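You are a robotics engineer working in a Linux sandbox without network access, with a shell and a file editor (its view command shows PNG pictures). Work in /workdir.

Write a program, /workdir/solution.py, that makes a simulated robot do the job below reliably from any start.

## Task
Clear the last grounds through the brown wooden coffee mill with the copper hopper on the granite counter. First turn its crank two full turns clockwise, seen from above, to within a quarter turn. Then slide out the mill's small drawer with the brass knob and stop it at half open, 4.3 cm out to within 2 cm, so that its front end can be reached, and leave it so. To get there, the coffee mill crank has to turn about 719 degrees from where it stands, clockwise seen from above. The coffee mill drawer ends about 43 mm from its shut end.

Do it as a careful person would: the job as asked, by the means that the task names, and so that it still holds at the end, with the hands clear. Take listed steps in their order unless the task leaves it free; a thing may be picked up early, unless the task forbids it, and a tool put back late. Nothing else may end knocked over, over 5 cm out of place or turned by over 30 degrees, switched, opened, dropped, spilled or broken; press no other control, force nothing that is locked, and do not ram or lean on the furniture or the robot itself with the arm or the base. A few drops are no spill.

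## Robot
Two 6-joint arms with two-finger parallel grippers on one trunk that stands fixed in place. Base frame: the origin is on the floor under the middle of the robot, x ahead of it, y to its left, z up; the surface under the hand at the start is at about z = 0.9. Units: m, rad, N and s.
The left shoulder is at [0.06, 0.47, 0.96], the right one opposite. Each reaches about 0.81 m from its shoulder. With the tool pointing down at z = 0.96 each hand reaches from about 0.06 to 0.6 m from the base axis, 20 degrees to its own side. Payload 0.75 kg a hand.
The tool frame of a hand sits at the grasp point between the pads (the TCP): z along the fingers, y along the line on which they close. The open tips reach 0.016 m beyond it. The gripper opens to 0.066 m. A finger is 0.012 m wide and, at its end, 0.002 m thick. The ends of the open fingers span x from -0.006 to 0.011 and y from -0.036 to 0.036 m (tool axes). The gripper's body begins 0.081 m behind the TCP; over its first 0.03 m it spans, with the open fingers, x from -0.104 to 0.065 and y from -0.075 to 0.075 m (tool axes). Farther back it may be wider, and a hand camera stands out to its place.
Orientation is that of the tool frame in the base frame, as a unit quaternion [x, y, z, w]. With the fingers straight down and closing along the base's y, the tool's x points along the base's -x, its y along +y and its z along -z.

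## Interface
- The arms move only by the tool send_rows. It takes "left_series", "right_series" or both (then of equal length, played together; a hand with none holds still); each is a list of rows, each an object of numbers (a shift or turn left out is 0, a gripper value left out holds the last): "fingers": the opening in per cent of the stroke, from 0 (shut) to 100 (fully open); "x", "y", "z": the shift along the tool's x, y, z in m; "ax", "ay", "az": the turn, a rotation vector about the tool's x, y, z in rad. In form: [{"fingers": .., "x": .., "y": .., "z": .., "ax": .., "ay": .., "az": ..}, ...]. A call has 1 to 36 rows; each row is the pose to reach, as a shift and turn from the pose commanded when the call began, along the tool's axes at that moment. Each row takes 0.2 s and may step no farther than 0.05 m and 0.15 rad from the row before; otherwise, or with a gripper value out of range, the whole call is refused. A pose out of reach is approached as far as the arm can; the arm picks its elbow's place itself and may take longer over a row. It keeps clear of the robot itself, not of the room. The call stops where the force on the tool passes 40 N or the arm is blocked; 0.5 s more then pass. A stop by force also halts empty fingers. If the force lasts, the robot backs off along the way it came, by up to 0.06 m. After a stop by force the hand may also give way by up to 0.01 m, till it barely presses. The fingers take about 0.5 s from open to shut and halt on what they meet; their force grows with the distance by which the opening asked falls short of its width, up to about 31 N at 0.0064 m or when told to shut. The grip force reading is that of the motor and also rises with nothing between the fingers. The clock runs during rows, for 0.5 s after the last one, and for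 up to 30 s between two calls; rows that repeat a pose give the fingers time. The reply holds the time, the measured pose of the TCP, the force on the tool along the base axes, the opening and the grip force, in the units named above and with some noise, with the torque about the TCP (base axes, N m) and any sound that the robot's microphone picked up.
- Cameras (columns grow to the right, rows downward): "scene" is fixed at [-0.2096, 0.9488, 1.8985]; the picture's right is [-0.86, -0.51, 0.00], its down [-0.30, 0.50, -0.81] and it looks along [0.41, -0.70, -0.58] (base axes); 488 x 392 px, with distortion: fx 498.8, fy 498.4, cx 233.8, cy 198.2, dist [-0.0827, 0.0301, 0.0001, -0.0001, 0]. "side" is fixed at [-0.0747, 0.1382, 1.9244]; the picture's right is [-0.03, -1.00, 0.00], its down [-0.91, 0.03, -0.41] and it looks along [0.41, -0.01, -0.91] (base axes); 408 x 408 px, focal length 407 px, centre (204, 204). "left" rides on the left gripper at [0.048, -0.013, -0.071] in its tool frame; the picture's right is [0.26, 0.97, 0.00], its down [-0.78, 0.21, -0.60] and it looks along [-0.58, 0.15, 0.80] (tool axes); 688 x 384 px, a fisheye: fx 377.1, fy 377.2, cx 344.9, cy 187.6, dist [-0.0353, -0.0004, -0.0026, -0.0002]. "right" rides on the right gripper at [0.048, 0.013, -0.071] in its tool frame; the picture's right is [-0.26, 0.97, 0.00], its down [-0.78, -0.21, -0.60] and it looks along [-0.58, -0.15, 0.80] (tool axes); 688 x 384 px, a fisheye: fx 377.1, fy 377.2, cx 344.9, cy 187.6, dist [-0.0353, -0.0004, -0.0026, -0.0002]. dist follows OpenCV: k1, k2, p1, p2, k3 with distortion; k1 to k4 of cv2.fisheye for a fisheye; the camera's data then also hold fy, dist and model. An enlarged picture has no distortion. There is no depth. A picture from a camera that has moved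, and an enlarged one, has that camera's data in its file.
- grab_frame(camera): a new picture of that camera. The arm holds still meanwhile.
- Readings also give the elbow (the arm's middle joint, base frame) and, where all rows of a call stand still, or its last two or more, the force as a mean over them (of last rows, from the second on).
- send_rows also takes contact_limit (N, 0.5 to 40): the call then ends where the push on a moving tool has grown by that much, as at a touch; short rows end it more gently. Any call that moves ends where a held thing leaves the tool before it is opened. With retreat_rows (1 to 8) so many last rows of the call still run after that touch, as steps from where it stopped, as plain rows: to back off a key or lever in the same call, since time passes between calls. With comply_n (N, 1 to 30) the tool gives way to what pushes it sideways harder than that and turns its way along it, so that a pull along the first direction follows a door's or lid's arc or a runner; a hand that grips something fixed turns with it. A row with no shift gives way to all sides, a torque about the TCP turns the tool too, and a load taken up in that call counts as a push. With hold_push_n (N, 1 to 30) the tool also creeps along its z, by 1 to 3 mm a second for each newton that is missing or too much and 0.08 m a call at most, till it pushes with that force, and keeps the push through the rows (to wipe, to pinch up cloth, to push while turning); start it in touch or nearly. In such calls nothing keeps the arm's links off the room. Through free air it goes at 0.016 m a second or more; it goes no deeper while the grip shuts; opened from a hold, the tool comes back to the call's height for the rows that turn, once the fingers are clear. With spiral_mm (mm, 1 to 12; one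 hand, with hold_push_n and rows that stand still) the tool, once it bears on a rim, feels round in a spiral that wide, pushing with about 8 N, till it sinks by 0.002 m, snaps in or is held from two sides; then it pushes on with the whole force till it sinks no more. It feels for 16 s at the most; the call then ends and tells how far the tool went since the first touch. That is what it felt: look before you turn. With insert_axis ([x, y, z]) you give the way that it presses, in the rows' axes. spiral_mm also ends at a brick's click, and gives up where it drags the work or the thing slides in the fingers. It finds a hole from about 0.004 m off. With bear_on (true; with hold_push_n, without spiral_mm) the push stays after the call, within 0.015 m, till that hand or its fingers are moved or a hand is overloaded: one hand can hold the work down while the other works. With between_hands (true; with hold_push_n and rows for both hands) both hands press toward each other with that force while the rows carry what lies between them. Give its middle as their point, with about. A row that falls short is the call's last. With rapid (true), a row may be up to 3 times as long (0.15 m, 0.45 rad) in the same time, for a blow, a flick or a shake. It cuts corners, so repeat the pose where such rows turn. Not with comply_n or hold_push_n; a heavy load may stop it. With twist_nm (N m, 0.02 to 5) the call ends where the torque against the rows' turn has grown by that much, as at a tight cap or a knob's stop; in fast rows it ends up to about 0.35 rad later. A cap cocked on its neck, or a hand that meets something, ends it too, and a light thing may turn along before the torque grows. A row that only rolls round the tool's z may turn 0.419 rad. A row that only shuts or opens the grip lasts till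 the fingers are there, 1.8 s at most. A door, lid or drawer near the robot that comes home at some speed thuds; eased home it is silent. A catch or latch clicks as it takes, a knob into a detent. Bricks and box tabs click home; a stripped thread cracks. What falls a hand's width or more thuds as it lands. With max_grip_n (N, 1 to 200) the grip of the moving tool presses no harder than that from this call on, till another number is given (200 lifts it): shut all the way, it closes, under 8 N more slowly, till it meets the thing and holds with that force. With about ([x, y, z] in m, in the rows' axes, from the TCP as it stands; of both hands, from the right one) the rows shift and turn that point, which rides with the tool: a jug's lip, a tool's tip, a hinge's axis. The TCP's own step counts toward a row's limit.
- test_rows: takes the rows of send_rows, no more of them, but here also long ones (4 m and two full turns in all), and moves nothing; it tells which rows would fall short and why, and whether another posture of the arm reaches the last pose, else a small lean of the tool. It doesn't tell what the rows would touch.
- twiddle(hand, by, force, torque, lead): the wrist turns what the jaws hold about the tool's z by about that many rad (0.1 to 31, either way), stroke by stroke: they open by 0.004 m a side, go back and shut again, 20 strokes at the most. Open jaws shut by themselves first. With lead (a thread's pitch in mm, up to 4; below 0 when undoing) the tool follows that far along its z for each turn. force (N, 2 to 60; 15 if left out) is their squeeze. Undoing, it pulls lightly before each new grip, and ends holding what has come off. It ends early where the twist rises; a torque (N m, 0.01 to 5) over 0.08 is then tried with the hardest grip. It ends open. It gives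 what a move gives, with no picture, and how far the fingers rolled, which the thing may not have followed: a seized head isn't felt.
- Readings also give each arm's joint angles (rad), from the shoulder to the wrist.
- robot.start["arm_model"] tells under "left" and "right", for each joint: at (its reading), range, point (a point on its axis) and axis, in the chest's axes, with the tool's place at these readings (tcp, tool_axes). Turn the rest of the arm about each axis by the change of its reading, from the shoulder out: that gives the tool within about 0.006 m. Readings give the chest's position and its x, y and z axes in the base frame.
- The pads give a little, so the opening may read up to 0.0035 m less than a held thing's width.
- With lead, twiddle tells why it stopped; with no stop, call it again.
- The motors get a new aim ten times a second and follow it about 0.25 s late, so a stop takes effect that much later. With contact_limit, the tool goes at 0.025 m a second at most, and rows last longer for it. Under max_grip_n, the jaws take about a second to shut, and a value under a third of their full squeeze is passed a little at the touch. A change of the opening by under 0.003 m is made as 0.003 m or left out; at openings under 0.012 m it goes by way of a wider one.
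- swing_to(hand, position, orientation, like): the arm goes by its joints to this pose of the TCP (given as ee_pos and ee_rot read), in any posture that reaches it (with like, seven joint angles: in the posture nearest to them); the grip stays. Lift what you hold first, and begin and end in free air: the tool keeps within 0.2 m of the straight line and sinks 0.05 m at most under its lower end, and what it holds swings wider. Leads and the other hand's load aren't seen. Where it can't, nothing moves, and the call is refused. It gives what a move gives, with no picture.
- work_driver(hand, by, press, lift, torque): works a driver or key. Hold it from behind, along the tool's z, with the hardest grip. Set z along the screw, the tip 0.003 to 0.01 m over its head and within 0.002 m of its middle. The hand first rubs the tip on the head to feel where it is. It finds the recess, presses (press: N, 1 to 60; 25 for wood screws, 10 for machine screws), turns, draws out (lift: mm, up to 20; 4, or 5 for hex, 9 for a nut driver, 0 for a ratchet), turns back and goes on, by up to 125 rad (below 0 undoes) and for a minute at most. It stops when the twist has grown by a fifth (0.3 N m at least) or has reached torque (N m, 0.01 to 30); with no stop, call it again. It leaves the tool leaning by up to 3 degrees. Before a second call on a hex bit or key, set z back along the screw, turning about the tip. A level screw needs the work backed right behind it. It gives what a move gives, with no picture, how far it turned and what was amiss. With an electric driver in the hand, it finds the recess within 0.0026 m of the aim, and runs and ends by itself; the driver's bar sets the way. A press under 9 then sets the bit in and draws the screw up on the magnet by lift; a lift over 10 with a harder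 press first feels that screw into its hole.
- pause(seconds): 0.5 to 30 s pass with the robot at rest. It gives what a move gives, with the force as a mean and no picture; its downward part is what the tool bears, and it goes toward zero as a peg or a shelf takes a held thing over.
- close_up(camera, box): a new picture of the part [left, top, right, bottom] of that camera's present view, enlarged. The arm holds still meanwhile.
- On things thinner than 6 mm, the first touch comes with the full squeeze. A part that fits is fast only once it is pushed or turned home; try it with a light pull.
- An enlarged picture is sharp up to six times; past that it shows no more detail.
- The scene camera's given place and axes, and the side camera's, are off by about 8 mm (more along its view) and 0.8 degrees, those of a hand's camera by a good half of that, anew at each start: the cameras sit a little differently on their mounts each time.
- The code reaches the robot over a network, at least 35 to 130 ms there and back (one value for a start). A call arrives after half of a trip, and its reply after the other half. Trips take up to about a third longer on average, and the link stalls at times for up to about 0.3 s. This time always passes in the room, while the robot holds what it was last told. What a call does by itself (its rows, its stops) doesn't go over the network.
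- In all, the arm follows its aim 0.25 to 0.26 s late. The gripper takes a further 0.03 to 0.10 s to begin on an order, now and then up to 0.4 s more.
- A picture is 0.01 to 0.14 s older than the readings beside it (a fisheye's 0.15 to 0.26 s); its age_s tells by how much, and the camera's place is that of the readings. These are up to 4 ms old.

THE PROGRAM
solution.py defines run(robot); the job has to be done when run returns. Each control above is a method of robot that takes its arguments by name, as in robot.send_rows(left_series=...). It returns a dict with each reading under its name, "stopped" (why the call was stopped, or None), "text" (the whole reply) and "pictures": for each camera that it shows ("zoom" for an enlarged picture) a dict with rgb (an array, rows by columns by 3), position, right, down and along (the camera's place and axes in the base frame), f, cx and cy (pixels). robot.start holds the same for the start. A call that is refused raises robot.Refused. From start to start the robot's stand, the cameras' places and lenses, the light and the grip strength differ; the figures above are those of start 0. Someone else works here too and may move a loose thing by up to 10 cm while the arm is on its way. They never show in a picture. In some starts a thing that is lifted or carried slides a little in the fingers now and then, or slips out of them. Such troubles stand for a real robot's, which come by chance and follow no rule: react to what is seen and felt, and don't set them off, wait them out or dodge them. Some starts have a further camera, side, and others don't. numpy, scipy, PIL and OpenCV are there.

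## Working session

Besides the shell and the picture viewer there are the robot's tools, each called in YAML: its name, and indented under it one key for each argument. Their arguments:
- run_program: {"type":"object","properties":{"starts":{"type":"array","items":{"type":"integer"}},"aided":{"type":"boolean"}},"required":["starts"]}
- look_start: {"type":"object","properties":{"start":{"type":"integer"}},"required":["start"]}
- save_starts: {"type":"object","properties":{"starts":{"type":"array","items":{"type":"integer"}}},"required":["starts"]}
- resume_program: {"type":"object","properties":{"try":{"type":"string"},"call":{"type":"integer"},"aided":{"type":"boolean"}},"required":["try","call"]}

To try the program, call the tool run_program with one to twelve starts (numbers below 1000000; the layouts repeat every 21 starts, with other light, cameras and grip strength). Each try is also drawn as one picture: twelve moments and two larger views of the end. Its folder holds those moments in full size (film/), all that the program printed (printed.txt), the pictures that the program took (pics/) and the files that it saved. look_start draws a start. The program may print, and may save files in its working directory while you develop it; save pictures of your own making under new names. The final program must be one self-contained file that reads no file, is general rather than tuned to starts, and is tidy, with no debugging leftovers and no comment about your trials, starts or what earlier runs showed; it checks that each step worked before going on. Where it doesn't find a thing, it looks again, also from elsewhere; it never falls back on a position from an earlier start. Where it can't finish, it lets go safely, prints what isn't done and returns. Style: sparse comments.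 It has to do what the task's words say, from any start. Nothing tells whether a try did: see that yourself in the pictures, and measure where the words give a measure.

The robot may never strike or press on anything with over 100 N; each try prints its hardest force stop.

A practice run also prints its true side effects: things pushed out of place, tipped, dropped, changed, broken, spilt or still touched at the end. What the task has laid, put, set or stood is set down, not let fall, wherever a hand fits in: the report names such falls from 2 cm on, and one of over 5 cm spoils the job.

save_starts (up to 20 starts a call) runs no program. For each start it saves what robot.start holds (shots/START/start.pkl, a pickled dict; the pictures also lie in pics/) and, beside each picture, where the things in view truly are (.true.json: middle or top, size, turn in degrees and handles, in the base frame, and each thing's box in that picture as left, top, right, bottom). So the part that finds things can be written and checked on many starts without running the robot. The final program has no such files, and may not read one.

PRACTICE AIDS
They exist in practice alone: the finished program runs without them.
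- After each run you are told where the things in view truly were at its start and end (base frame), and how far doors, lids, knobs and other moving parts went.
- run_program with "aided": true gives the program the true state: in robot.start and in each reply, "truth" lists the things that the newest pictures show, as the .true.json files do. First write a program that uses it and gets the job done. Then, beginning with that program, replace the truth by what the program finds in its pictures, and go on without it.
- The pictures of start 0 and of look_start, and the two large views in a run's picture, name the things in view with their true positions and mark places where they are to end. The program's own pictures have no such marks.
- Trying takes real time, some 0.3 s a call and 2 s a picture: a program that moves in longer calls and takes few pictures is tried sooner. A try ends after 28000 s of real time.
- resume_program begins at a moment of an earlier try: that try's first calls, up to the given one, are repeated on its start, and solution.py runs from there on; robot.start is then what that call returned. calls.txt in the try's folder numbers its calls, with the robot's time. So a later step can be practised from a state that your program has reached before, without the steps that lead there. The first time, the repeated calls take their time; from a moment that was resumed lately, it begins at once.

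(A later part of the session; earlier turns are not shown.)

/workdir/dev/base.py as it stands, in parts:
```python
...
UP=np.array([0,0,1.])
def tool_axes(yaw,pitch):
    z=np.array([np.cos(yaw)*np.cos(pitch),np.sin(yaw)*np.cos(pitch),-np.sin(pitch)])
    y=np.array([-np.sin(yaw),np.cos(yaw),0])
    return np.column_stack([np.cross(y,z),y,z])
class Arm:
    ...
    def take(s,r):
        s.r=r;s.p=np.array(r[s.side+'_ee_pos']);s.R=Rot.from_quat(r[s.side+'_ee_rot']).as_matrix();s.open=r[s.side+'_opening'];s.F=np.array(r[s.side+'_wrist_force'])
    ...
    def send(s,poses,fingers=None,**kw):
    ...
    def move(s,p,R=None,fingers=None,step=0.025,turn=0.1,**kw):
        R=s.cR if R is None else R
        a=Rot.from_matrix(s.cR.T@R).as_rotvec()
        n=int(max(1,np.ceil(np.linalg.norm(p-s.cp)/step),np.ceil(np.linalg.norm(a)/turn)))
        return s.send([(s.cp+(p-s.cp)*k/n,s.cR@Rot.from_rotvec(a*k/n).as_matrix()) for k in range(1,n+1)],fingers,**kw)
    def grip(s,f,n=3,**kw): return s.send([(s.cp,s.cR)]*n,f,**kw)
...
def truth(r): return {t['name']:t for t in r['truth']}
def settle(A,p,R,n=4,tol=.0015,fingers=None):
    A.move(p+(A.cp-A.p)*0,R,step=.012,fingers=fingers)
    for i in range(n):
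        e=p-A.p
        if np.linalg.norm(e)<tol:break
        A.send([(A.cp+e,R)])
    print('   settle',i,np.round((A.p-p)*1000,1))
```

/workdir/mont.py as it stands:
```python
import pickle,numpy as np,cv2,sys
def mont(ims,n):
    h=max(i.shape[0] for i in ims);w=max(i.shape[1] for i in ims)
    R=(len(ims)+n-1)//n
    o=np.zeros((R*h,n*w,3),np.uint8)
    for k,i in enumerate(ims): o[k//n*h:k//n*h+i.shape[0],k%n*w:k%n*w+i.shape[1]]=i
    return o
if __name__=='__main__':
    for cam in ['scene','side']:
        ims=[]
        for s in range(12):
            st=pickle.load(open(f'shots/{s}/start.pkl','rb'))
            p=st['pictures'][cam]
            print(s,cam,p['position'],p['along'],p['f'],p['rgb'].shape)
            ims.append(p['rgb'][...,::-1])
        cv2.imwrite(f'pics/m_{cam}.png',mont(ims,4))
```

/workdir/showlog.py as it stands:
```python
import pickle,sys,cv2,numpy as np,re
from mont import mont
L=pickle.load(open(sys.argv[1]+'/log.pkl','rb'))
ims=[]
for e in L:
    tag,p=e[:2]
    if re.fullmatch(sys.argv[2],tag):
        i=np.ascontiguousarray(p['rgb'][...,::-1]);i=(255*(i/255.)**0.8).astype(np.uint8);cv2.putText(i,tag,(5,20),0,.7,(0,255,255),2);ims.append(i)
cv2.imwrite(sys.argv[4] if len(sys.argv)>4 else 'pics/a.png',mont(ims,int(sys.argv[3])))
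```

run_program:
  starts: [11,2]
  aided: true

```text
start 11: the program crashed; ended at 56 s after 46 calls; force stops 1, the hardest at 40 N; side effects: none; picture: runs/005_start11/film.png
truly, at the start (base frame, m): coffee mill crank middle [0.484, -0.022, 1.089], turned to 1.0 degrees (shut 0.0, open 360.0); coffee mill drawer middle [0.466, 0.055, 0.938], slid to 0.0 (shut 0.0, open 0.085); pomegranate press lever middle [0.49, -0.33, 1.25], turned to -0.0 degrees (shut 0.0, open 65.0); herb spinner crank middle [0.582, 0.444, 1.053], turned to -0.0 degrees (shut 0.0, open 360.0); green sponge middle [0.301, -0.65, 0.915]; herb spinner lid middle [0.59, 0.444, 1.039], turned to -0.0 degrees (shut 0.0, open 100.0); scrubbing brush middle [0.511, 0.627, 0.942], turned -97.0 degrees; herb spinner basket middle [0.59, 0.443, 0.955], turned to -0.0 degrees (shut 0.0, open 360.0); herb spinner middle [0.59, 0.443, 0.965], turned 173.0 degrees; herb qutab middle [0.491, -0.669, 0.911]; qutab plate middle [0.487, -0.702, 0.909], turned 173.0 degrees; tumble dryer program dial middle [0.301, -0.354, 0.776], turned to -0.0 degrees (shut 0.0, open 315.0); herb qutab middle [0.482, -0.736, 0.911]; juice glass middle [0.422, -0.131, 0.943], turned 173.0 degrees
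truly, at the end (base frame, m): coffee mill crank middle [0.477, -0.02, 1.089], turned to 367.0 degrees (shut 0.0, open 360.0); coffee mill drawer middle [0.466, 0.055, 0.938], slid to 0.0 (shut 0.0, open 0.085); juice glass middle [0.422, -0.131, 0.943], turned 173.0 degrees; pomegranate press lever middle [0.49, -0.33, 1.25], turned to -0.0 degrees (shut 0.0, open 65.0); coffee bean cup middle [0.745, 0.043, 0.935], turned 173.0 degrees; green sponge middle [0.301, -0.65, 0.915]; pomegranate half middle [0.699, -0.234, 0.92], turned -97.0 degrees; pomegranate half middle [0.768, -0.204, 0.92], turned 143.0 degrees; herb qutab middle [0.491, -0.669, 0.911]; pomegranate plate middle [0.742, -0.239, 0.909], turned 173.0 degrees; tumble dryer water tank middle [0.405, -0.181, 0.768], slid to 0.0 (shut 0.0, open 0.2); qutab plate middle [0.487, -0.702, 0.909], turned 173.0 degrees; tumble dryer program dial middle [0.301, -0.354, 0.776], turned to -0.0 degrees (shut 0.0, open 315.0); rinsed bunch of coriander middle [0.818, 0.252, 0.915], turned 174.0 degrees; pomegranate half middle [0.759, -0.278, 0.92], turned 23.0 degrees; herb qutab middle [0.482, -0.736, 0.911]
truly, parts that move: coffee mill crank turns from 0 (shut) to 360 (open) degrees: 1 at the start, 1 to 367.5 on the way, 367 at the end; coffee mill drawer slides from 0 (shut) to 85 (open) mm: 0 at the start, 0 to 0 on the way, 0 at the end; pomegranate press lever turns from 0 (shut) to 65 (open) degrees: -0 at the start, -0 to -0 on the way, -0 at the end; herb spinner crank turns from 0 (shut) to 360 (open) degrees: -0 at the start, -0 to -0 on the way, -0 at the end; herb spinner lid turns from 0 (shut) to 100 (open) degrees: -0 at the start, -0 to -0 on the way, -0 at the end; herb spinner basket turns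 from 0 (shut) to 360 (open) degrees: -0 at the start, -0 to -0 on the way, -0 at the end; tumble dryer program dial turns from 0 (shut) to 315 (open) degrees: -0 at the start, -0 to -0 on the way, -0 at the end; tumble dryer water tank slides from 0 (shut) to 200 (open) mm: 0 at the start, 0 to 0 on the way, 0 at the end
 -11.3] T [-0.1, -0.3, -0.14] op 0.0528 0.0 q [0.82, 0.7, 0.0, 0.651, -0.595, 1.023, 0.721] None {} 
grip t 49.8 p [0.5824 0.0486 1.1004] err [ 0.1  0.1 -5.8] rot [-0.5  0.4  0.6] F [-14.8  16.3  -6.5] T [0.02, -0.09, 0.0] op 0.0 25.6 q [0.822, 0.707, 0.0, 0.641, -0.592, 1.03, 0.712] None {'left_mean force': [-15.34, 16.95, -7.46], 'right_mean force': [-1.42, -0.63, -1.05]} 
k4 t 52.3 p [ 0.5379 -0.0268  1.0983] err [ 1.2 -0.2 -7.9] rot [-0.4  1.2 -0.1] F [-14.2  11.7  -5. ] T [-0.15, -0.25, 0.2] op 0.0 25.9 q [0.679, 0.881, 0.0, 0.307, 0.496, 1.147, -0.583] None {} 
   now 343.2 knob-tcp [-29.  -8.  -1.]
STOP time_s: 56.1
left_ee_pos: [0.531, 0.0141, 1.0853]
left_ee_rot: [0.189, 0.873, -0.061, 0.445]
left_wrist_force: [13.8, -16.4, 8.6]
left_wrist_torque: [0.15, 0.28, 0.07]
left_opening: 0.0526
left_grasp_force: 0.0
left_joint angles: [0.897, 0.581, 0.0, 0.902, -0.567, 0.89, 0.653]
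left_elbow: [0.194, 0.302, 1.1781]
right_ee_pos: [0.3001, -0.4709, 1.1573]
right_ee_rot: [-0.001, 1.0, -0.002, -0.005]
right_wrist_force: [-1.9, -1.9, -1.1]
right_wrist_torque: [0.02, 0.04, 0.05]
right_opening: 0.066
right_grasp_force: 0.0
right_joint angles: [0.0, -0.337, 0.0, 1.588, -0.003, 1.901, -0.003]
right_elbow: [0.017, -0.4699, 1.263]
left joints allow a turn about the tool's z of: [3.665, -2.269]
chest position: [0.0, 0.0001, 0.9599]
chest axes: [[1.0, 0.0, 0.0], [0.0, 1.0, 0.0], [0.0, 0.0, 1.0]]
stops so far: 1, the hardest at 40 N
stopped in row 9 (left hand): the force on the tool passed its limit at 40 N (the readings are from after the stop); the commanded pose is now the measured one
Traceback (most recent call last):
  File "solution.py", line 70, in run
    settle(A,g,tool_axes(y0,pitch));A.show('at');A.pic(f'k{k}')
    ~~~~~~^^^^^^^^^^^^^^^^^^^^^^^^^
  File "solution.py", line 51, in settle
    A.send([(A.cp+e,R)])
    ~~~~~~^^^^^^^^^^^^^^
  File "solution.py", line 25, in send
    s.take(s.robot.send_rows(**{s.side+'_series':rows},**kw))
           ~~~~~~~~~~~~~~~~~^^^^^^^^^^^^^^^^^^^^^^^^^^^^^^^^
Refused: row 1 steps farther than a row can; nothing moved

start 2: the program ran to its end; ended at 119 s after 101 calls; force stops 0; side effects: none; picture: runs/005_start2/film.png
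truly, at the start (base frame, m): coffee mill crank middle [0.424, 0.063, 1.089], turned to 1.0 degrees (shut 0.0, open 360.0); coffee mill drawer middle [0.393, 0.136, 0.938], slid to 0.0 (shut 0.0, open 0.085); green sponge middle [0.346, -0.587, 0.915]; pomegranate press lever middle [0.481, -0.24, 1.25], turned to -0.0 degrees (shut 0.0, open 65.0); herb qutab middle [0.536, -0.574, 0.911]; juice glass middle [0.381, -0.055, 0.943], turned -177.0 degrees; qutab plate middle [0.538, -0.608, 0.909], turned -177.0 degrees; herb qutab middle [0.539, -0.641, 0.911]; herb spinner crank middle [0.445, 0.539, 1.053], turned to -0.0 degrees (shut 0.0, open 360.0); herb spinner lid middle [0.453, 0.54, 1.039], turned to -0.0 degrees (shut 0.0, open 100.0)
truly, at the end (base frame, m): coffee mill crank middle [0.487, 0.174, 1.089], turned to 603.6 degrees (shut 0.0, open 360.0); coffee mill drawer middle [0.354, 0.134, 0.938], slid to 0.0392 (shut 0.0, open 0.085); green sponge middle [0.346, -0.587, 0.915]; pomegranate press lever middle [0.481, -0.24, 1.25], turned to -0.0 degrees (shut 0.0, open 65.0); herb qutab middle [0.536, -0.574, 0.911]; qutab plate middle [0.538, -0.608, 0.909], turned -177.0 degrees; juice glass middle [0.381, -0.055, 0.943], turned -177.0 degrees; herb spinner crank middle [0.445, 0.539, 1.053], turned to -0.0 degrees (shut 0.0, open 360.0); herb qutab middle [0.539, -0.641, 0.911]; herb spinner lid middle [0.453, 0.54, 1.039], turned to -0.0 degrees (shut 0.0, open 100.0); herb spinner basket middle [0.453, 0.539, 0.955], turned to -0.0 degrees (shut 0.0, open 360.0); herb spinner middle [0.453, 0.539, 0.965], turned -177.0 degrees
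truly, parts that move: coffee mill crank turns from 0 (shut) to 360 (open) degrees: 1 at the start, 0.7 to 603.6 on the way, 603.6 at the end; coffee mill drawer slides from 0 (shut) to 85 (open) mm: 0 at the start, 0 to 39.2 on the way, 39.2 at the end; pomegranate press lever turns from 0 (shut) to 65 (open) degrees: -0 at the start, -0 to -0 on the way, -0 at the end; herb spinner crank turns from 0 (shut) to 360 (open) degrees: -0 at the start, -0 to -0 on the way, -0 at the end; herb spinner lid turns from 0 (shut) to 100 (open) degrees: -0 at the start, -0 to -0 on the way, -0 at the end; herb spinner basket turns from 0 (shut) to 360 (open) degrees: -0 at the start, -0 to -0 on the way, -0 at the end; tumble dryer water tank slides from 0 (shut) to 200 (open) mm: 0 at the start, 0 to 0 on the way, 0 at the end
.9 p [0.4775 0.1991 1.0983] err [0. 0. 0.] rot [0. 0. 0.] F [2.3 0.  2.2] T [0.11, 0.47, -0.04] op 0.0 25.4 q [0.55, -0.066, 0.0, 1.801, 0.148, 0.461, -0.175] stopped in row 5 (left hand): the held thing left the tool; the commanded pose is now the measured one {'stopped in row 5 (left hand)': 'the held thing left the tool; the commanded pose is now the measured one'} 
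   now 603.6 knob-tcp [ 22. -19.  -1.]
back t 95.2 p [0.4454 0.2203 1.1653] err [  0.8  -2.9 -12. ] rot [0.1 1.  0.1] F [ 1.3 -2.4 -7.4] T [-0.21, -0.26, 0.01] op 0.066 0.1 q [0.543, -0.197, 0.0, 1.707, 0.115, 0.705, -0.136] None {} 
over t 97.6 p [0.2478 0.1295 1.165 ] err [-1.3  1.   0. ] rot [ 0.1 -0.6  0.3] F [ 0.6 12.2 -6.9] T [-0.15, 0.13, -0.24] op 0.066 0.0 q [1.504, -0.033, 0.0, 1.55, -0.97, 1.585, 1.51] None {} 
   settle 1 [ 0.3 -0.6 -0.4]
front t 102.1 p [0.2494 0.1279 0.9846] err [ 0.6 -1.3  4.5] rot [ 0.1 -0.9 -0.3] F [-1.8 -2.4  5.9] T [0.24, -0.04, 0.3] op 0.066 0.0 q [1.501, 0.115, 0.0, 1.997, -1.052, 1.262, 2.028] None {} 
   settle 1 [ 1.  -0.1  1. ]
front t 104.5 p [0.3    0.1309 0.956 ] err [ 1.  -0.7  5.8] rot [ 0.2 -0.9 -0.3] F [-0.2 -2.2  6.1] T [0.2, -0.07, 0.35] op 0.066 0.1 q [1.358, 0.18, 0.0, 2.021, -1.143, 1.114, 2.056] None {} 
   settle 3 [ 0.3 -0.8  0. ]
at t 108.1 p [0.3373 0.1321 0.945 ] err [ 3.8 -0.8  3.7] rot [-0.  -0.7 -0.2] F [ 0.8 -3.2  3.6] T [0.08, 0.06, 0.08] op 0.066 0.1 q [1.257, 0.227, 0.0, 1.995, -1.19, 1.033, 2.037] None {} 
grip t 109.8 p [0.3377 0.1338 0.9444] err [4.2 0.9 3.1] rot [-0.4 -0.7 -0.5] F [0.1 3.  5. ] T [-0.08, 0.15, -0.04] op 0.0145 33.1 q [1.255, 0.227, 0.0, 1.997, -1.189, 1.037, 2.042] None {'left_mean force': [0.4, 1.26, 3.45], 'right_mean force': [-0.99, 1.0, -1.52]} 
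pull t 112.2 p [0.2988 0.1319 0.944 ] err [8.2 1.1 2.7] rot [-1.  -1.8 -0.2] F [ 6.5 -7.2  4.1] T [-0.12, 0.07, -0.2] op 0.0145 32.2 q [1.367, 0.216, 0.0, 2.026, -1.161, 1.129, 2.1] None {} 
{'name': 'coffee mill drawer', 'centre': [0.355, 0.134, 0.938], 'handles': [[0.3, 0.132, 0.945]], 'moves': 'slides', 'axis': [-1.0, -0.05, 0.0], 'now': 0.0386, 'shut_open': [0.0, 0.085]}
back t 116.0 p [0.2534 0.1285 0.9437] err [ 2.8 -0.3 -7.6] rot [-0.9 -0.9  1.4] F [ 2.3 -8.4 -7.6] T [-0.21, 0.13, -0.38] op 0.0655 0.1 q [1.491, 0.202, 0.0, 2.039, -1.089, 1.208, 2.11] None {} 
back t 118.4 p [0.2492 0.2238 1.1462] err [-1.4 -5.  -5.1] rot [-0.5 -1.   1.3] F [ 0.3 -2.3 -7.6] T [-0.23, -0.15, -0.3] op 0.0655 0.0 q [1.478, -0.335, 0.0, 1.923, -0.977, 1.534, 1.538] None {}
```

```bash
cd /workdir && for s in 11 2; do grep -E '^(at|grip|k[0-9]|   now|   settle)' runs/005_start$s/printed.txt | sed -E 's/ q \[.*\] (None|stopped)/ \1/; s/\{.*//; s/ T \[[^]]*\]//' | grep -v '^at' | cut -c1-150|head -48; done; python3 showlog.py runs/005_start2 'look|[a-f]|k[0-9]+' 4; python3 showlog.py runs/005_start2 'd.*|end.*' 3 pics/b.png
```

```text
   settle 1 [ 0.6 -0.7 -1.2]
   settle 1 [ 0.4 -1.3  0.1]
grip t 12.5 p [ 0.4851 -0.0341  1.1017] err [ 1.8  1.6 -5. ] rot [-0.4  0.6  0.6] F [-10.1  16.4  -1.1] op 0.0248 32.3 None 
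k0 t 14.7 p [0.4153 0.0159 1.1074] err [-0.5 -3.9  0.7] rot [-0.8 -0.1  1. ] F [ 5.7 -6.8  5.9] op 0.0246 33.2 None 
   now 59.9 knob-tcp [ -2.   1. -10.]
   settle 2 [ 1.4 -0.2  0.4]
grip t 21.6 p [0.4195 0.0206 1.1017] err [ 7.   6.2 -5.4] rot [-1.5  0.3  0.4] F [-3.2 17.7 -2.3] op 0.0223 33.1 None 
k1 t 23.8 p [0.4317 0.1055 1.1081] err [ 2.  -2.7  1. ] rot [-1.3 -0.   1. ] F [-4.6 -4.  -1.5] op 0.0222 33.1 None 
   now 126.4 knob-tcp [ -2.   7. -11.]
   settle 1 [ 0.3  0.2 -0.4]
grip t 30.2 p [0.4305 0.1124 1.1008] err [-1.5  2.1 -4.6] rot [-0.4  0.2  0.3] F [-6.3  9.   0.3] op 0.025 33.1 None 
k2 t 32.4 p [0.5122 0.1368 1.1082] err [-2.3 -1.   2.8] rot [-0.8 -0.1  0.5] F [-15.6   6.   -0.5] op 0.024 32.9 None 
   now 183.6 knob-tcp [ -2.   1. -11.]
   settle 2 [ 0.7 -0.5  0.9]
grip t 39.9 p [0.5102 0.1369 1.1023] err [-2.  -2.3 -2.5] rot [-0.2  0.1  0.4] F [-3.1  2.5  1.9] op 0.0 25.3 None 
k3 t 42.2 p [0.5753 0.0798 1.1006] err [-1.4 -0.2 -4.2] rot [-0.3  0.9 -0. ] F [-24.6  12.3 -10.2] op 0.0 25.6 None 
   now 264.2 knob-tcp [  7. -29.  -4.]
   settle 2 [ 0.6 -0.8  0.1]
grip t 49.8 p [0.5824 0.0486 1.1004] err [ 0.1  0.1 -5.8] rot [-0.5  0.4  0.6] F [-14.8  16.3  -6.5] op 0.0 25.6 None 
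k4 t 52.3 p [ 0.5379 -0.0268  1.0983] err [ 1.2 -0.2 -7.9] rot [-0.4  1.2 -0.1] F [-14.2  11.7  -5. ] op 0.0 25.9 None 
   now 343.2 knob-tcp [-29.  -8.  -1.]
   settle 1 [ 0.  -0.6  0.1]
   settle 1 [0.7 0.4 0.4]
grip t 11.0 p [0.4265 0.0487 1.1009] err [-3.   1.3  1.2] rot [-0.   0.1  0. ] F [-11.2  16.2   0.1] op 0.0248 33.4 None 
k0 t 13.2 p [0.3476 0.0877 1.104 ] err [-1.2 -2.4  4.3] rot [-0.1 -0.5  0.7] F [ 3.6 -7.2  5.9] op 0.0242 33.0 None 
   now 61.1 knob-tcp [-1.  3. -7.]
   settle 1 [ 0.2  0.7 -0.7]
grip t 19.1 p [0.3513 0.094  1.1004] err [2.8 6.7 1. ] rot [-0.8 -0.2 -0.1] F [-1.2 15.6 -0.5] op 0.0219 33.1 None 
k1 t 21.2 p [0.3522 0.1799 1.1037] err [ 3.2 -2.1  4.3] rot [-1.2 -1.   1.3] F [ 3.1 -9.6 -0.5] op 0.0219 33.0 None 
   now 129.7 knob-tcp [-0. 10. -7.]
   settle 2 [ 0.4 -0.5  0.5]
grip t 29.1 p [0.3522 0.19   1.1016] err [-1.7  3.4  1.4] rot [ 0.1 -0.1 -0.3] F [-2.2  8.3  0. ] op 0.0248 33.3 None 
k2 t 31.3 p [0.4295 0.223  1.1049] err [-4.5 -0.6  4.7] rot [-0.  -0.4  0.8] F [-10.9  -0.7  -0.6] op 0.0246 33.2 None 
   now 186.9 knob-tcp [-2.  2. -8.]
   settle 1 [-0.8  0.9 -0.1]
grip t 38.2 p [0.4277 0.2248 1.1006] err [-2.5  2.   1. ] rot [ 0.3  0.4 -0.3] F [-10.6  11.7  -1.2] op 0.0253 32.9 None 
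k3 t 40.3 p [0.4997 0.1794 1.104 ] err [-0.7  4.7  4.4] rot [-0.9 -0.4  0.6] F [-11.2   4.   -1. ] op 0.0255 32.6 None 
   now 253.5 knob-tcp [  5. -13.  -7.]
   settle 1 [-0.6  1.1  0.1]
grip t 47.0 p [0.5046 0.1652 1.1018] err [-2.   0.7  2.2] rot [ 0.3  0.2 -0.3] F [-4.7  5.2 -0.1] op 0.0253 33.2 None 
k4 t 49.1 p [0.4892 0.0819 1.1046] err [1.  3.1 5. ] rot [-0.6 -0.2  0.4] F [-13.    6.8  -1.3] op 0.0253 32.7 None 
   now 312.7 knob-tcp [-0. -1. -8.]
   settle 1 [-0.3  0.8  0.3]
grip t 56.0 p [0.4888 0.0806 1.1011] err [-1.1  2.6  1.6] rot [-0.1 -0.1 -0.2] F [-11.1  15.4   0.2] op 0.0253 33.4 None 
k5 t 58.2 p [0.4074 0.05   1.1039] err [ 1.5 -1.1  4.4] rot [-0.8 -0.7  0.4] F [ 7.3 -7.9  6.1] op 0.0253 33.9 None 
   now 372.4 knob-tcp [-0.  1. -7.]
   settle 1 [-0.3  0.6 -1.3]
grip t 64.5 p [0.407  0.0507 1.1   ] err [-1.4  3.   1.1] rot [-0.2  0.  -0.3] F [-8.1 12.7  0.8] op 0.0253 33.1 None 
k6 t 66.7 p [0.3389 0.1062 1.1032] err [-1.1 -0.5  4.3] rot [-0.7 -0.3  1. ] F [-3.4 -0.2  0.3] op 0.0251 31.7 None 
   now 433.5 knob-tcp [ 0.  2. -6.]
   settle 1 [0.3 0.7 0.4]
grip t 72.3 p [0.3422 0.1112 1.1009] err [1.7 5.7 1.9] rot [-0.5 -0.3  0.2] F [ 0.5 10.8 -0.6] op 0.0225 33.1 None 
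k7 t 74.5 p [0.3621 0.1946 1.1044] err [ 2.6 -2.5  5.4] rot [-1.3 -1.2  1. ] F [  3.  -12.8   1.3] op 0.0223 32.9 None 
   now 499.4 knob-tcp [-0.  6. -7.]
   settle 1 [-0.1 -0.7 -0.9]
grip t 81.8 p [0.3624 0.201  1.1001] err [-1.3  2.7  0.9] rot [-0.1 -0.1 -0.3] F [-3.6  4.5  0.1] op 0.0248 33.2 None 
k8 t 84.1 p [0.4444 0.219  1.1041] err [-4.3 -1.5  4.9] rot [ 0.2 -0.7  0.9] F [-13.    0.   -0.3] op 0.0237 33.1 None 
   now 556.5 knob-tcp [-1.  4. -7.]
   settle 1 [ 0.4 -0.5  0.3]
grip t 91.0 p [0.4419 0.2184 1.1012] err [-3.6 -1.1  1.2] rot [ 0.8 -0.  -0.3] F [-5.7  4.1 -0.3] op 0.0237 33.2 None 
k9 t 92.9 p [0.4775 0.1991 1.0983] err [0. 0. 0.] rot [0. 0. 0.] F [2.3 0.  2.2] op 0.0 25.4 stopped in row 5 (left hand): the held thing left the too
   now 603.6 knob-tcp [ 22. -19.  -1.]
   settle 1 [ 0.3 -0.6 -0.4]
   settle 1 [ 1.  -0.1  1. ]
   settle 3 [ 0.3 -0.8  0. ]
grip t 109.8 p [0.3377 0.1338 0.9444] err [4.2 0.9 3.1] rot [-0.4 -0.7 -0.5] F [0.1 3.  5. ] op 0.0145 33.1 None 
```

View /workdir/pics/a.png

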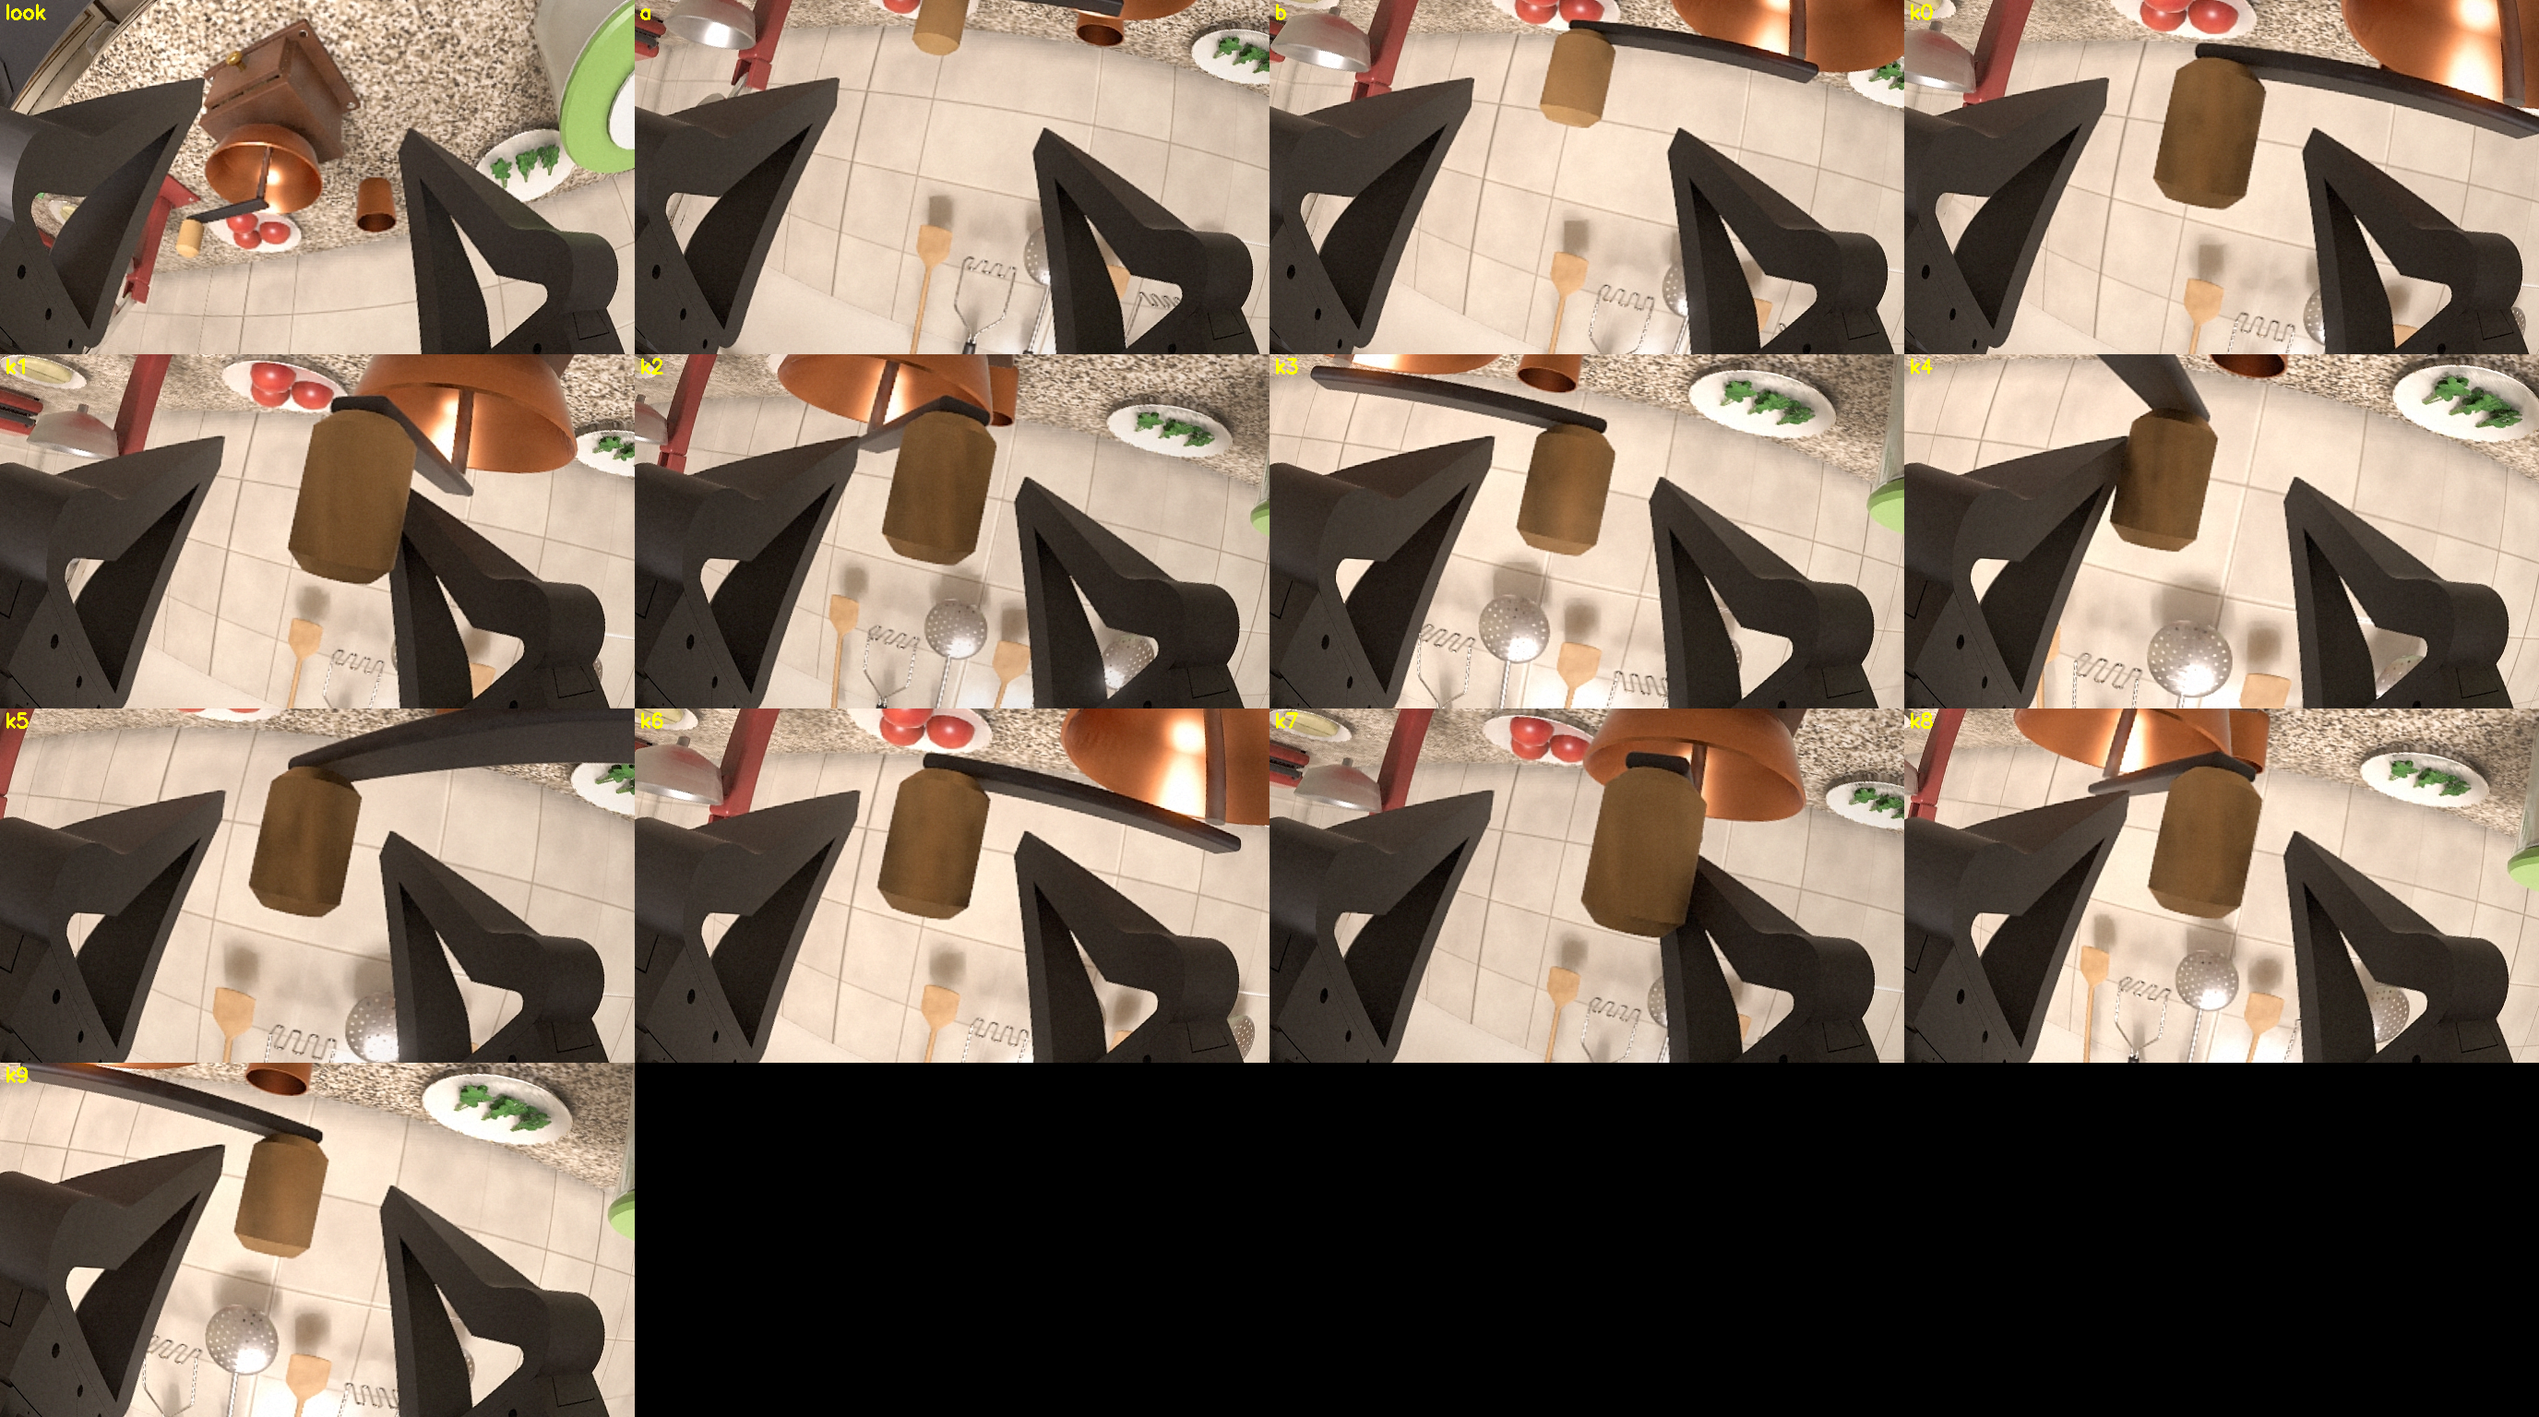

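View /workdir/pics/b.png

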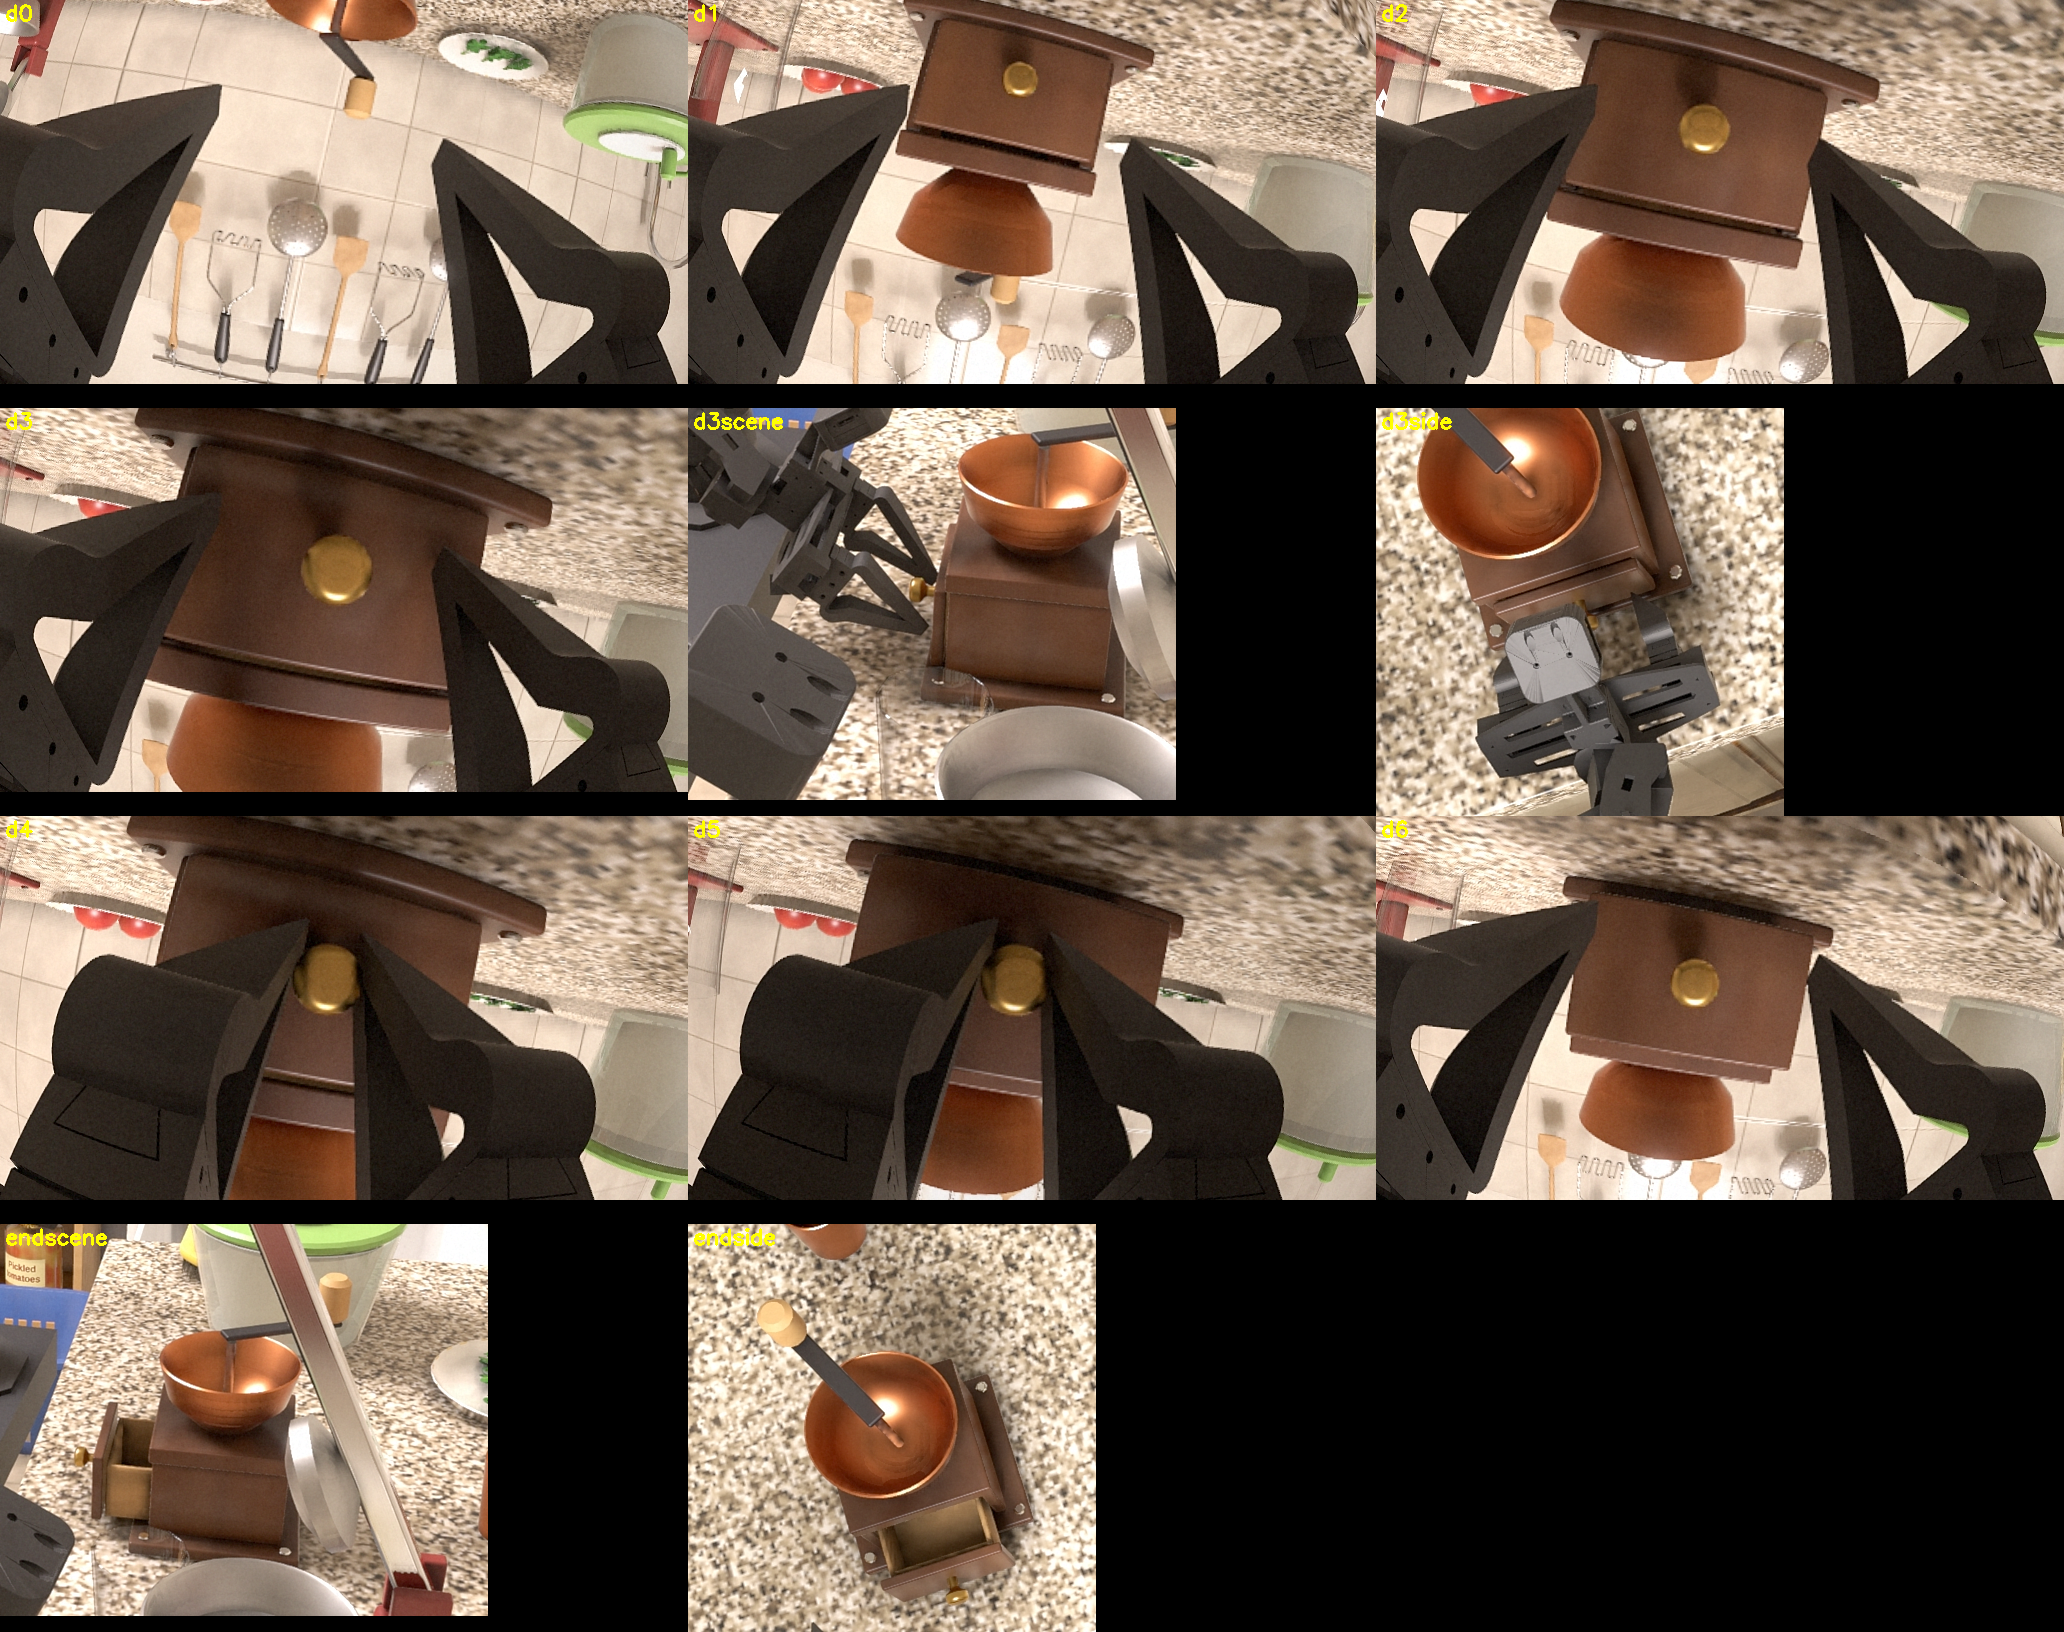

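```bash
cd /workdir && cat > dev/e3.py <<'E'
def run(robot):
    T=truth(robot.start);c=T['coffee mill crank'];d=T['coffee mill drawer']
    piv=np.array(c['pivot']);h=np.array(c['handles'][0]);sh=np.array([.06,.47,.96])
    A=Arm(robot,'left')
    def now(tag):
        c=truth(A.r)['coffee mill crank'];print(tag,A.r['time_s'],'now',c['now'],'knob-tcp',np.round((c['handles'][0]-A.p)*1000),'err',np.round((A.p-A.cp)*1000),A.open,A.r.get('sound',''),A.r['stopped'])
    pitch=np.radians(35)
    az=lambda p:np.arctan2(p[1]-sh[1],p[0]-sh[0])
    sw=np.radians(27)
    R=tool_axes(az(h)+sw,pitch);g=h+[0,0,.008]
    fwd=np.cross(R[:,1],UP)
    A.move(g-0.08*fwd+[0,0,.1],R)
    settle(A,g-0.045*fwd+[0,0,.025],R)
    for k in range(5):
        h=np.array(truth(A.r)['coffee mill crank']['handles'][0]);g=h+[0,0,.008]
        y0=az(h)+sw
        settle(A,g,tool_axes(y0,pitch));now('at')
        A.grip(0,2);now('grip')
        z=A.cp[2];p0=A.p.copy()
        P=[]
        for a in np.radians(np.linspace(0,60,9)[1:]):
            Q=Rot.from_rotvec([0,0,-a]).as_matrix();p=p0+Q@(h-piv)-(h-piv);p[2]=z
            P.append((p,tool_axes(y0-a,pitch)))
        ok=A.send(P);now(f'k{k}')
        A.grip(100,1);now('open')
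        for i in range(2):A.take(robot.pause(seconds=1));now('pause')
        if not ok:break
    A.move(A.cp-0.05*A.cR[:,2]+[0,0,.05],fingers=100)
E
cat dev/base.py dev/e3.py > solution.py
```

```text
(no output)
```

run_program:
  starts: [2]
  aided: true

```text
start 2: the program ran to its end; ended at 66 s after 40 calls; force stops 0; side effects: none; picture: runs/006_start2/film.png
truly, at the start (base frame, m): coffee mill crank middle [0.424, 0.063, 1.089], turned to 1.0 degrees (shut 0.0, open 360.0); coffee mill drawer middle [0.393, 0.136, 0.938], slid to 0.0 (shut 0.0, open 0.085); green sponge middle [0.346, -0.587, 0.915]; pomegranate press lever middle [0.481, -0.24, 1.25], turned to -0.0 degrees (shut 0.0, open 65.0); herb qutab middle [0.536, -0.574, 0.911]; juice glass middle [0.381, -0.055, 0.943], turned -177.0 degrees; qutab plate middle [0.538, -0.608, 0.909], turned -177.0 degrees; herb qutab middle [0.539, -0.641, 0.911]; herb spinner crank middle [0.445, 0.539, 1.053], turned to -0.0 degrees (shut 0.0, open 360.0); herb spinner lid middle [0.453, 0.54, 1.039], turned to -0.0 degrees (shut 0.0, open 100.0)
truly, at the end (base frame, m): coffee mill crank middle [0.489, 0.105, 1.089], turned to 298.7 degrees (shut 0.0, open 360.0); coffee mill drawer middle [0.393, 0.136, 0.938], slid to 0.0 (shut 0.0, open 0.085); green sponge middle [0.346, -0.587, 0.915]; coffee bean cup middle [0.671, 0.169, 0.935], turned -177.0 degrees; pomegranate press lever middle [0.481, -0.24, 1.25], turned to -0.0 degrees (shut 0.0, open 65.0); juice glass middle [0.381, -0.055, 0.943], turned -177.0 degrees; herb qutab middle [0.536, -0.574, 0.911]; qutab plate middle [0.538, -0.608, 0.909], turned -177.0 degrees; herb qutab middle [0.539, -0.641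, 0.911]; pomegranate half middle [0.671, -0.111, 0.92], turned -87.0 degrees; pomegranate half middle [0.734, -0.071, 0.92], turned 153.0 degrees; rinsed bunch of coriander middle [0.709, 0.387, 0.915], turned -176.0 degrees; pomegranate plate middle [0.714, -0.109, 0.909], turned -177.0 degrees; potato masher middle [0.815, 0.076, 1.439], turned -177.0 degrees; herb spinner crank middle [0.445, 0.539, 1.053], turned to -0.0 degrees (shut 0.0, open 360.0); herb spinner lid middle [0.453, 0.54, 1.039], turned to -0.0 degrees (shut 0.0, open 100.0)
truly, parts that move: coffee mill crank turns from 0 (shut) to 360 (open) degrees: 1 at the start, 0.6 to 298.7 on the way, 298.7 at the end; coffee mill drawer slides from 0 (shut) to 85 (open) mm: 0 at the start, 0 to 0 on the way, 0 at the end; pomegranate press lever turns from 0 (shut) to 65 (open) degrees: -0 at the start, -0 to -0 on the way, -0 at the end; herb spinner crank turns from 0 (shut) to 360 (open) degrees: -0 at the start, -0 to -0 on the way, -0 at the end; herb spinner lid turns from 0 (shut) to 100 (open) degrees: -0 at the start, -0 to -0 on the way, -0 at the end; herb spinner basket turns from 0 (shut) to 360 (open) degrees: -0 at the start, -0 to -0 on the way, -0 at the end
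   settle 1 [0.5 0.1 0.2]
   settle 1 [ 1.1 -0.4  0.3]
at 7.6 now 1.0 knob-tcp [-1.  0. -8.] err [-3.  2.  1.] 0.066  None
grip 8.9 now 0.6 knob-tcp [-3.  1. -8.] err [-1.  1.  1.] 0.0242  None
k0 11.1 now 61.0 knob-tcp [ -1.   5. -11.] err [-2. -3.  4.] 0.0235  None
open 13.0 now 61.4 knob-tcp [ -0.   5. -11.] err [-3. -3.  4.] 0.066  None
pause 14.5 now 61.4 knob-tcp [ -0.   5. -11.] err [-3. -3.  4.] 0.066  None
pause 16.0 now 61.4 knob-tcp [ -0.   5. -11.] err [-3. -3.  4.] 0.066  None
   settle 1 [ 0.4 -0.4 -0.7]
at 19.3 now 71.8 knob-tcp [-7. 14. -7.] err [-1.  4.  1.] 0.066  None
grip 20.5 now 65.0 knob-tcp [-6.  3. -8.] err [1. 5. 2.] 0.0223  None
k1 22.6 now 127.2 knob-tcp [  0.   8. -11.] err [ 2. -2.  5.] 0.0223  None
open 24.4 now 127.4 knob-tcp [  0.   8. -12.] err [ 2. -2.  5.] 0.0658  None
pause 26.0 now 127.4 knob-tcp [  0.   8. -12.] err [ 2. -2.  5.] 0.0658  None
pause 27.5 now 127.4 knob-tcp [  0.   8. -12.] err [ 2. -2.  5.] 0.0658  None
   settle 2 [ 0.4 -0.6  0.3]
at 32.2 now 127.4 knob-tcp [-0.  1. -8.] err [-1.  3.  0.] 0.0658  None
grip 33.5 now 126.8 knob-tcp [-1.  1. -7.] err [-2.  3. -1.] 0.0246  None
k2 35.7 now 184.6 knob-tcp [ -1.   2. -11.] err [-3. -0.  3.] 0.0248  None
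open 38.0 now 184.9 knob-tcp [ -1.   2. -10.] err [-3. -0.  2.] 0.066  None
pause 39.5 now 184.9 knob-tcp [ -1.   2. -10.] err [-3. -0.  2.] 0.066  None
pause 41.1 now 184.9 knob-tcp [ -1.   2. -10.] err [-3. -0.  2.] 0.066  None
   settle 1 [-0.5 -0.4  0.2]
at 45.0 now 184.9 knob-tcp [ 1.  0. -8.] err [-2.  3.  1.] 0.066  None
grip 46.1 now 184.9 knob-tcp [ 0. -0. -9.] err [-2.  3.  2.] 0.0253  None
k3 48.4 now 242.6 knob-tcp [ -0.  -0. -12.] err [-1.  3.  5.] 0.0253  None
open 50.1 now 242.7 knob-tcp [ -0.  -1. -12.] err [-1.  3.  5.] 0.0653  None
pause 51.7 now 242.7 knob-tcp [ -0.  -1. -12.] err [-1.  3.  5.] 0.0653  None
pause 53.2 now 242.7 knob-tcp [ -0.  -1. -12.] err [-1.  3.  5.] 0.0653  None
   settle 1 [ 0.2  0.6 -0.5]
at 56.7 now 242.7 knob-tcp [-0. -1. -8.] err [-2.  4.  1.] 0.0653  None
grip 57.9 now 242.9 knob-tcp [-0. -0. -7.] err [-2.  3.  1.] 0.0251  None
k4 60.0 now 298.2 knob-tcp [ -0.   1. -10.] err [4. 5. 4.] 0.0251  None
open 61.4 now 298.7 knob-tcp [ -2.   1. -10.] err [4. 4. 4.] 0.066  None
pause 62.9 now 298.7 knob-tcp [ -2.   1. -10.] err [4. 4. 4.] 0.066  None
pause 64.5 now 298.7 knob-tcp [ -2.   1. -10.] err [4. 4. 4.] 0.066  None
```

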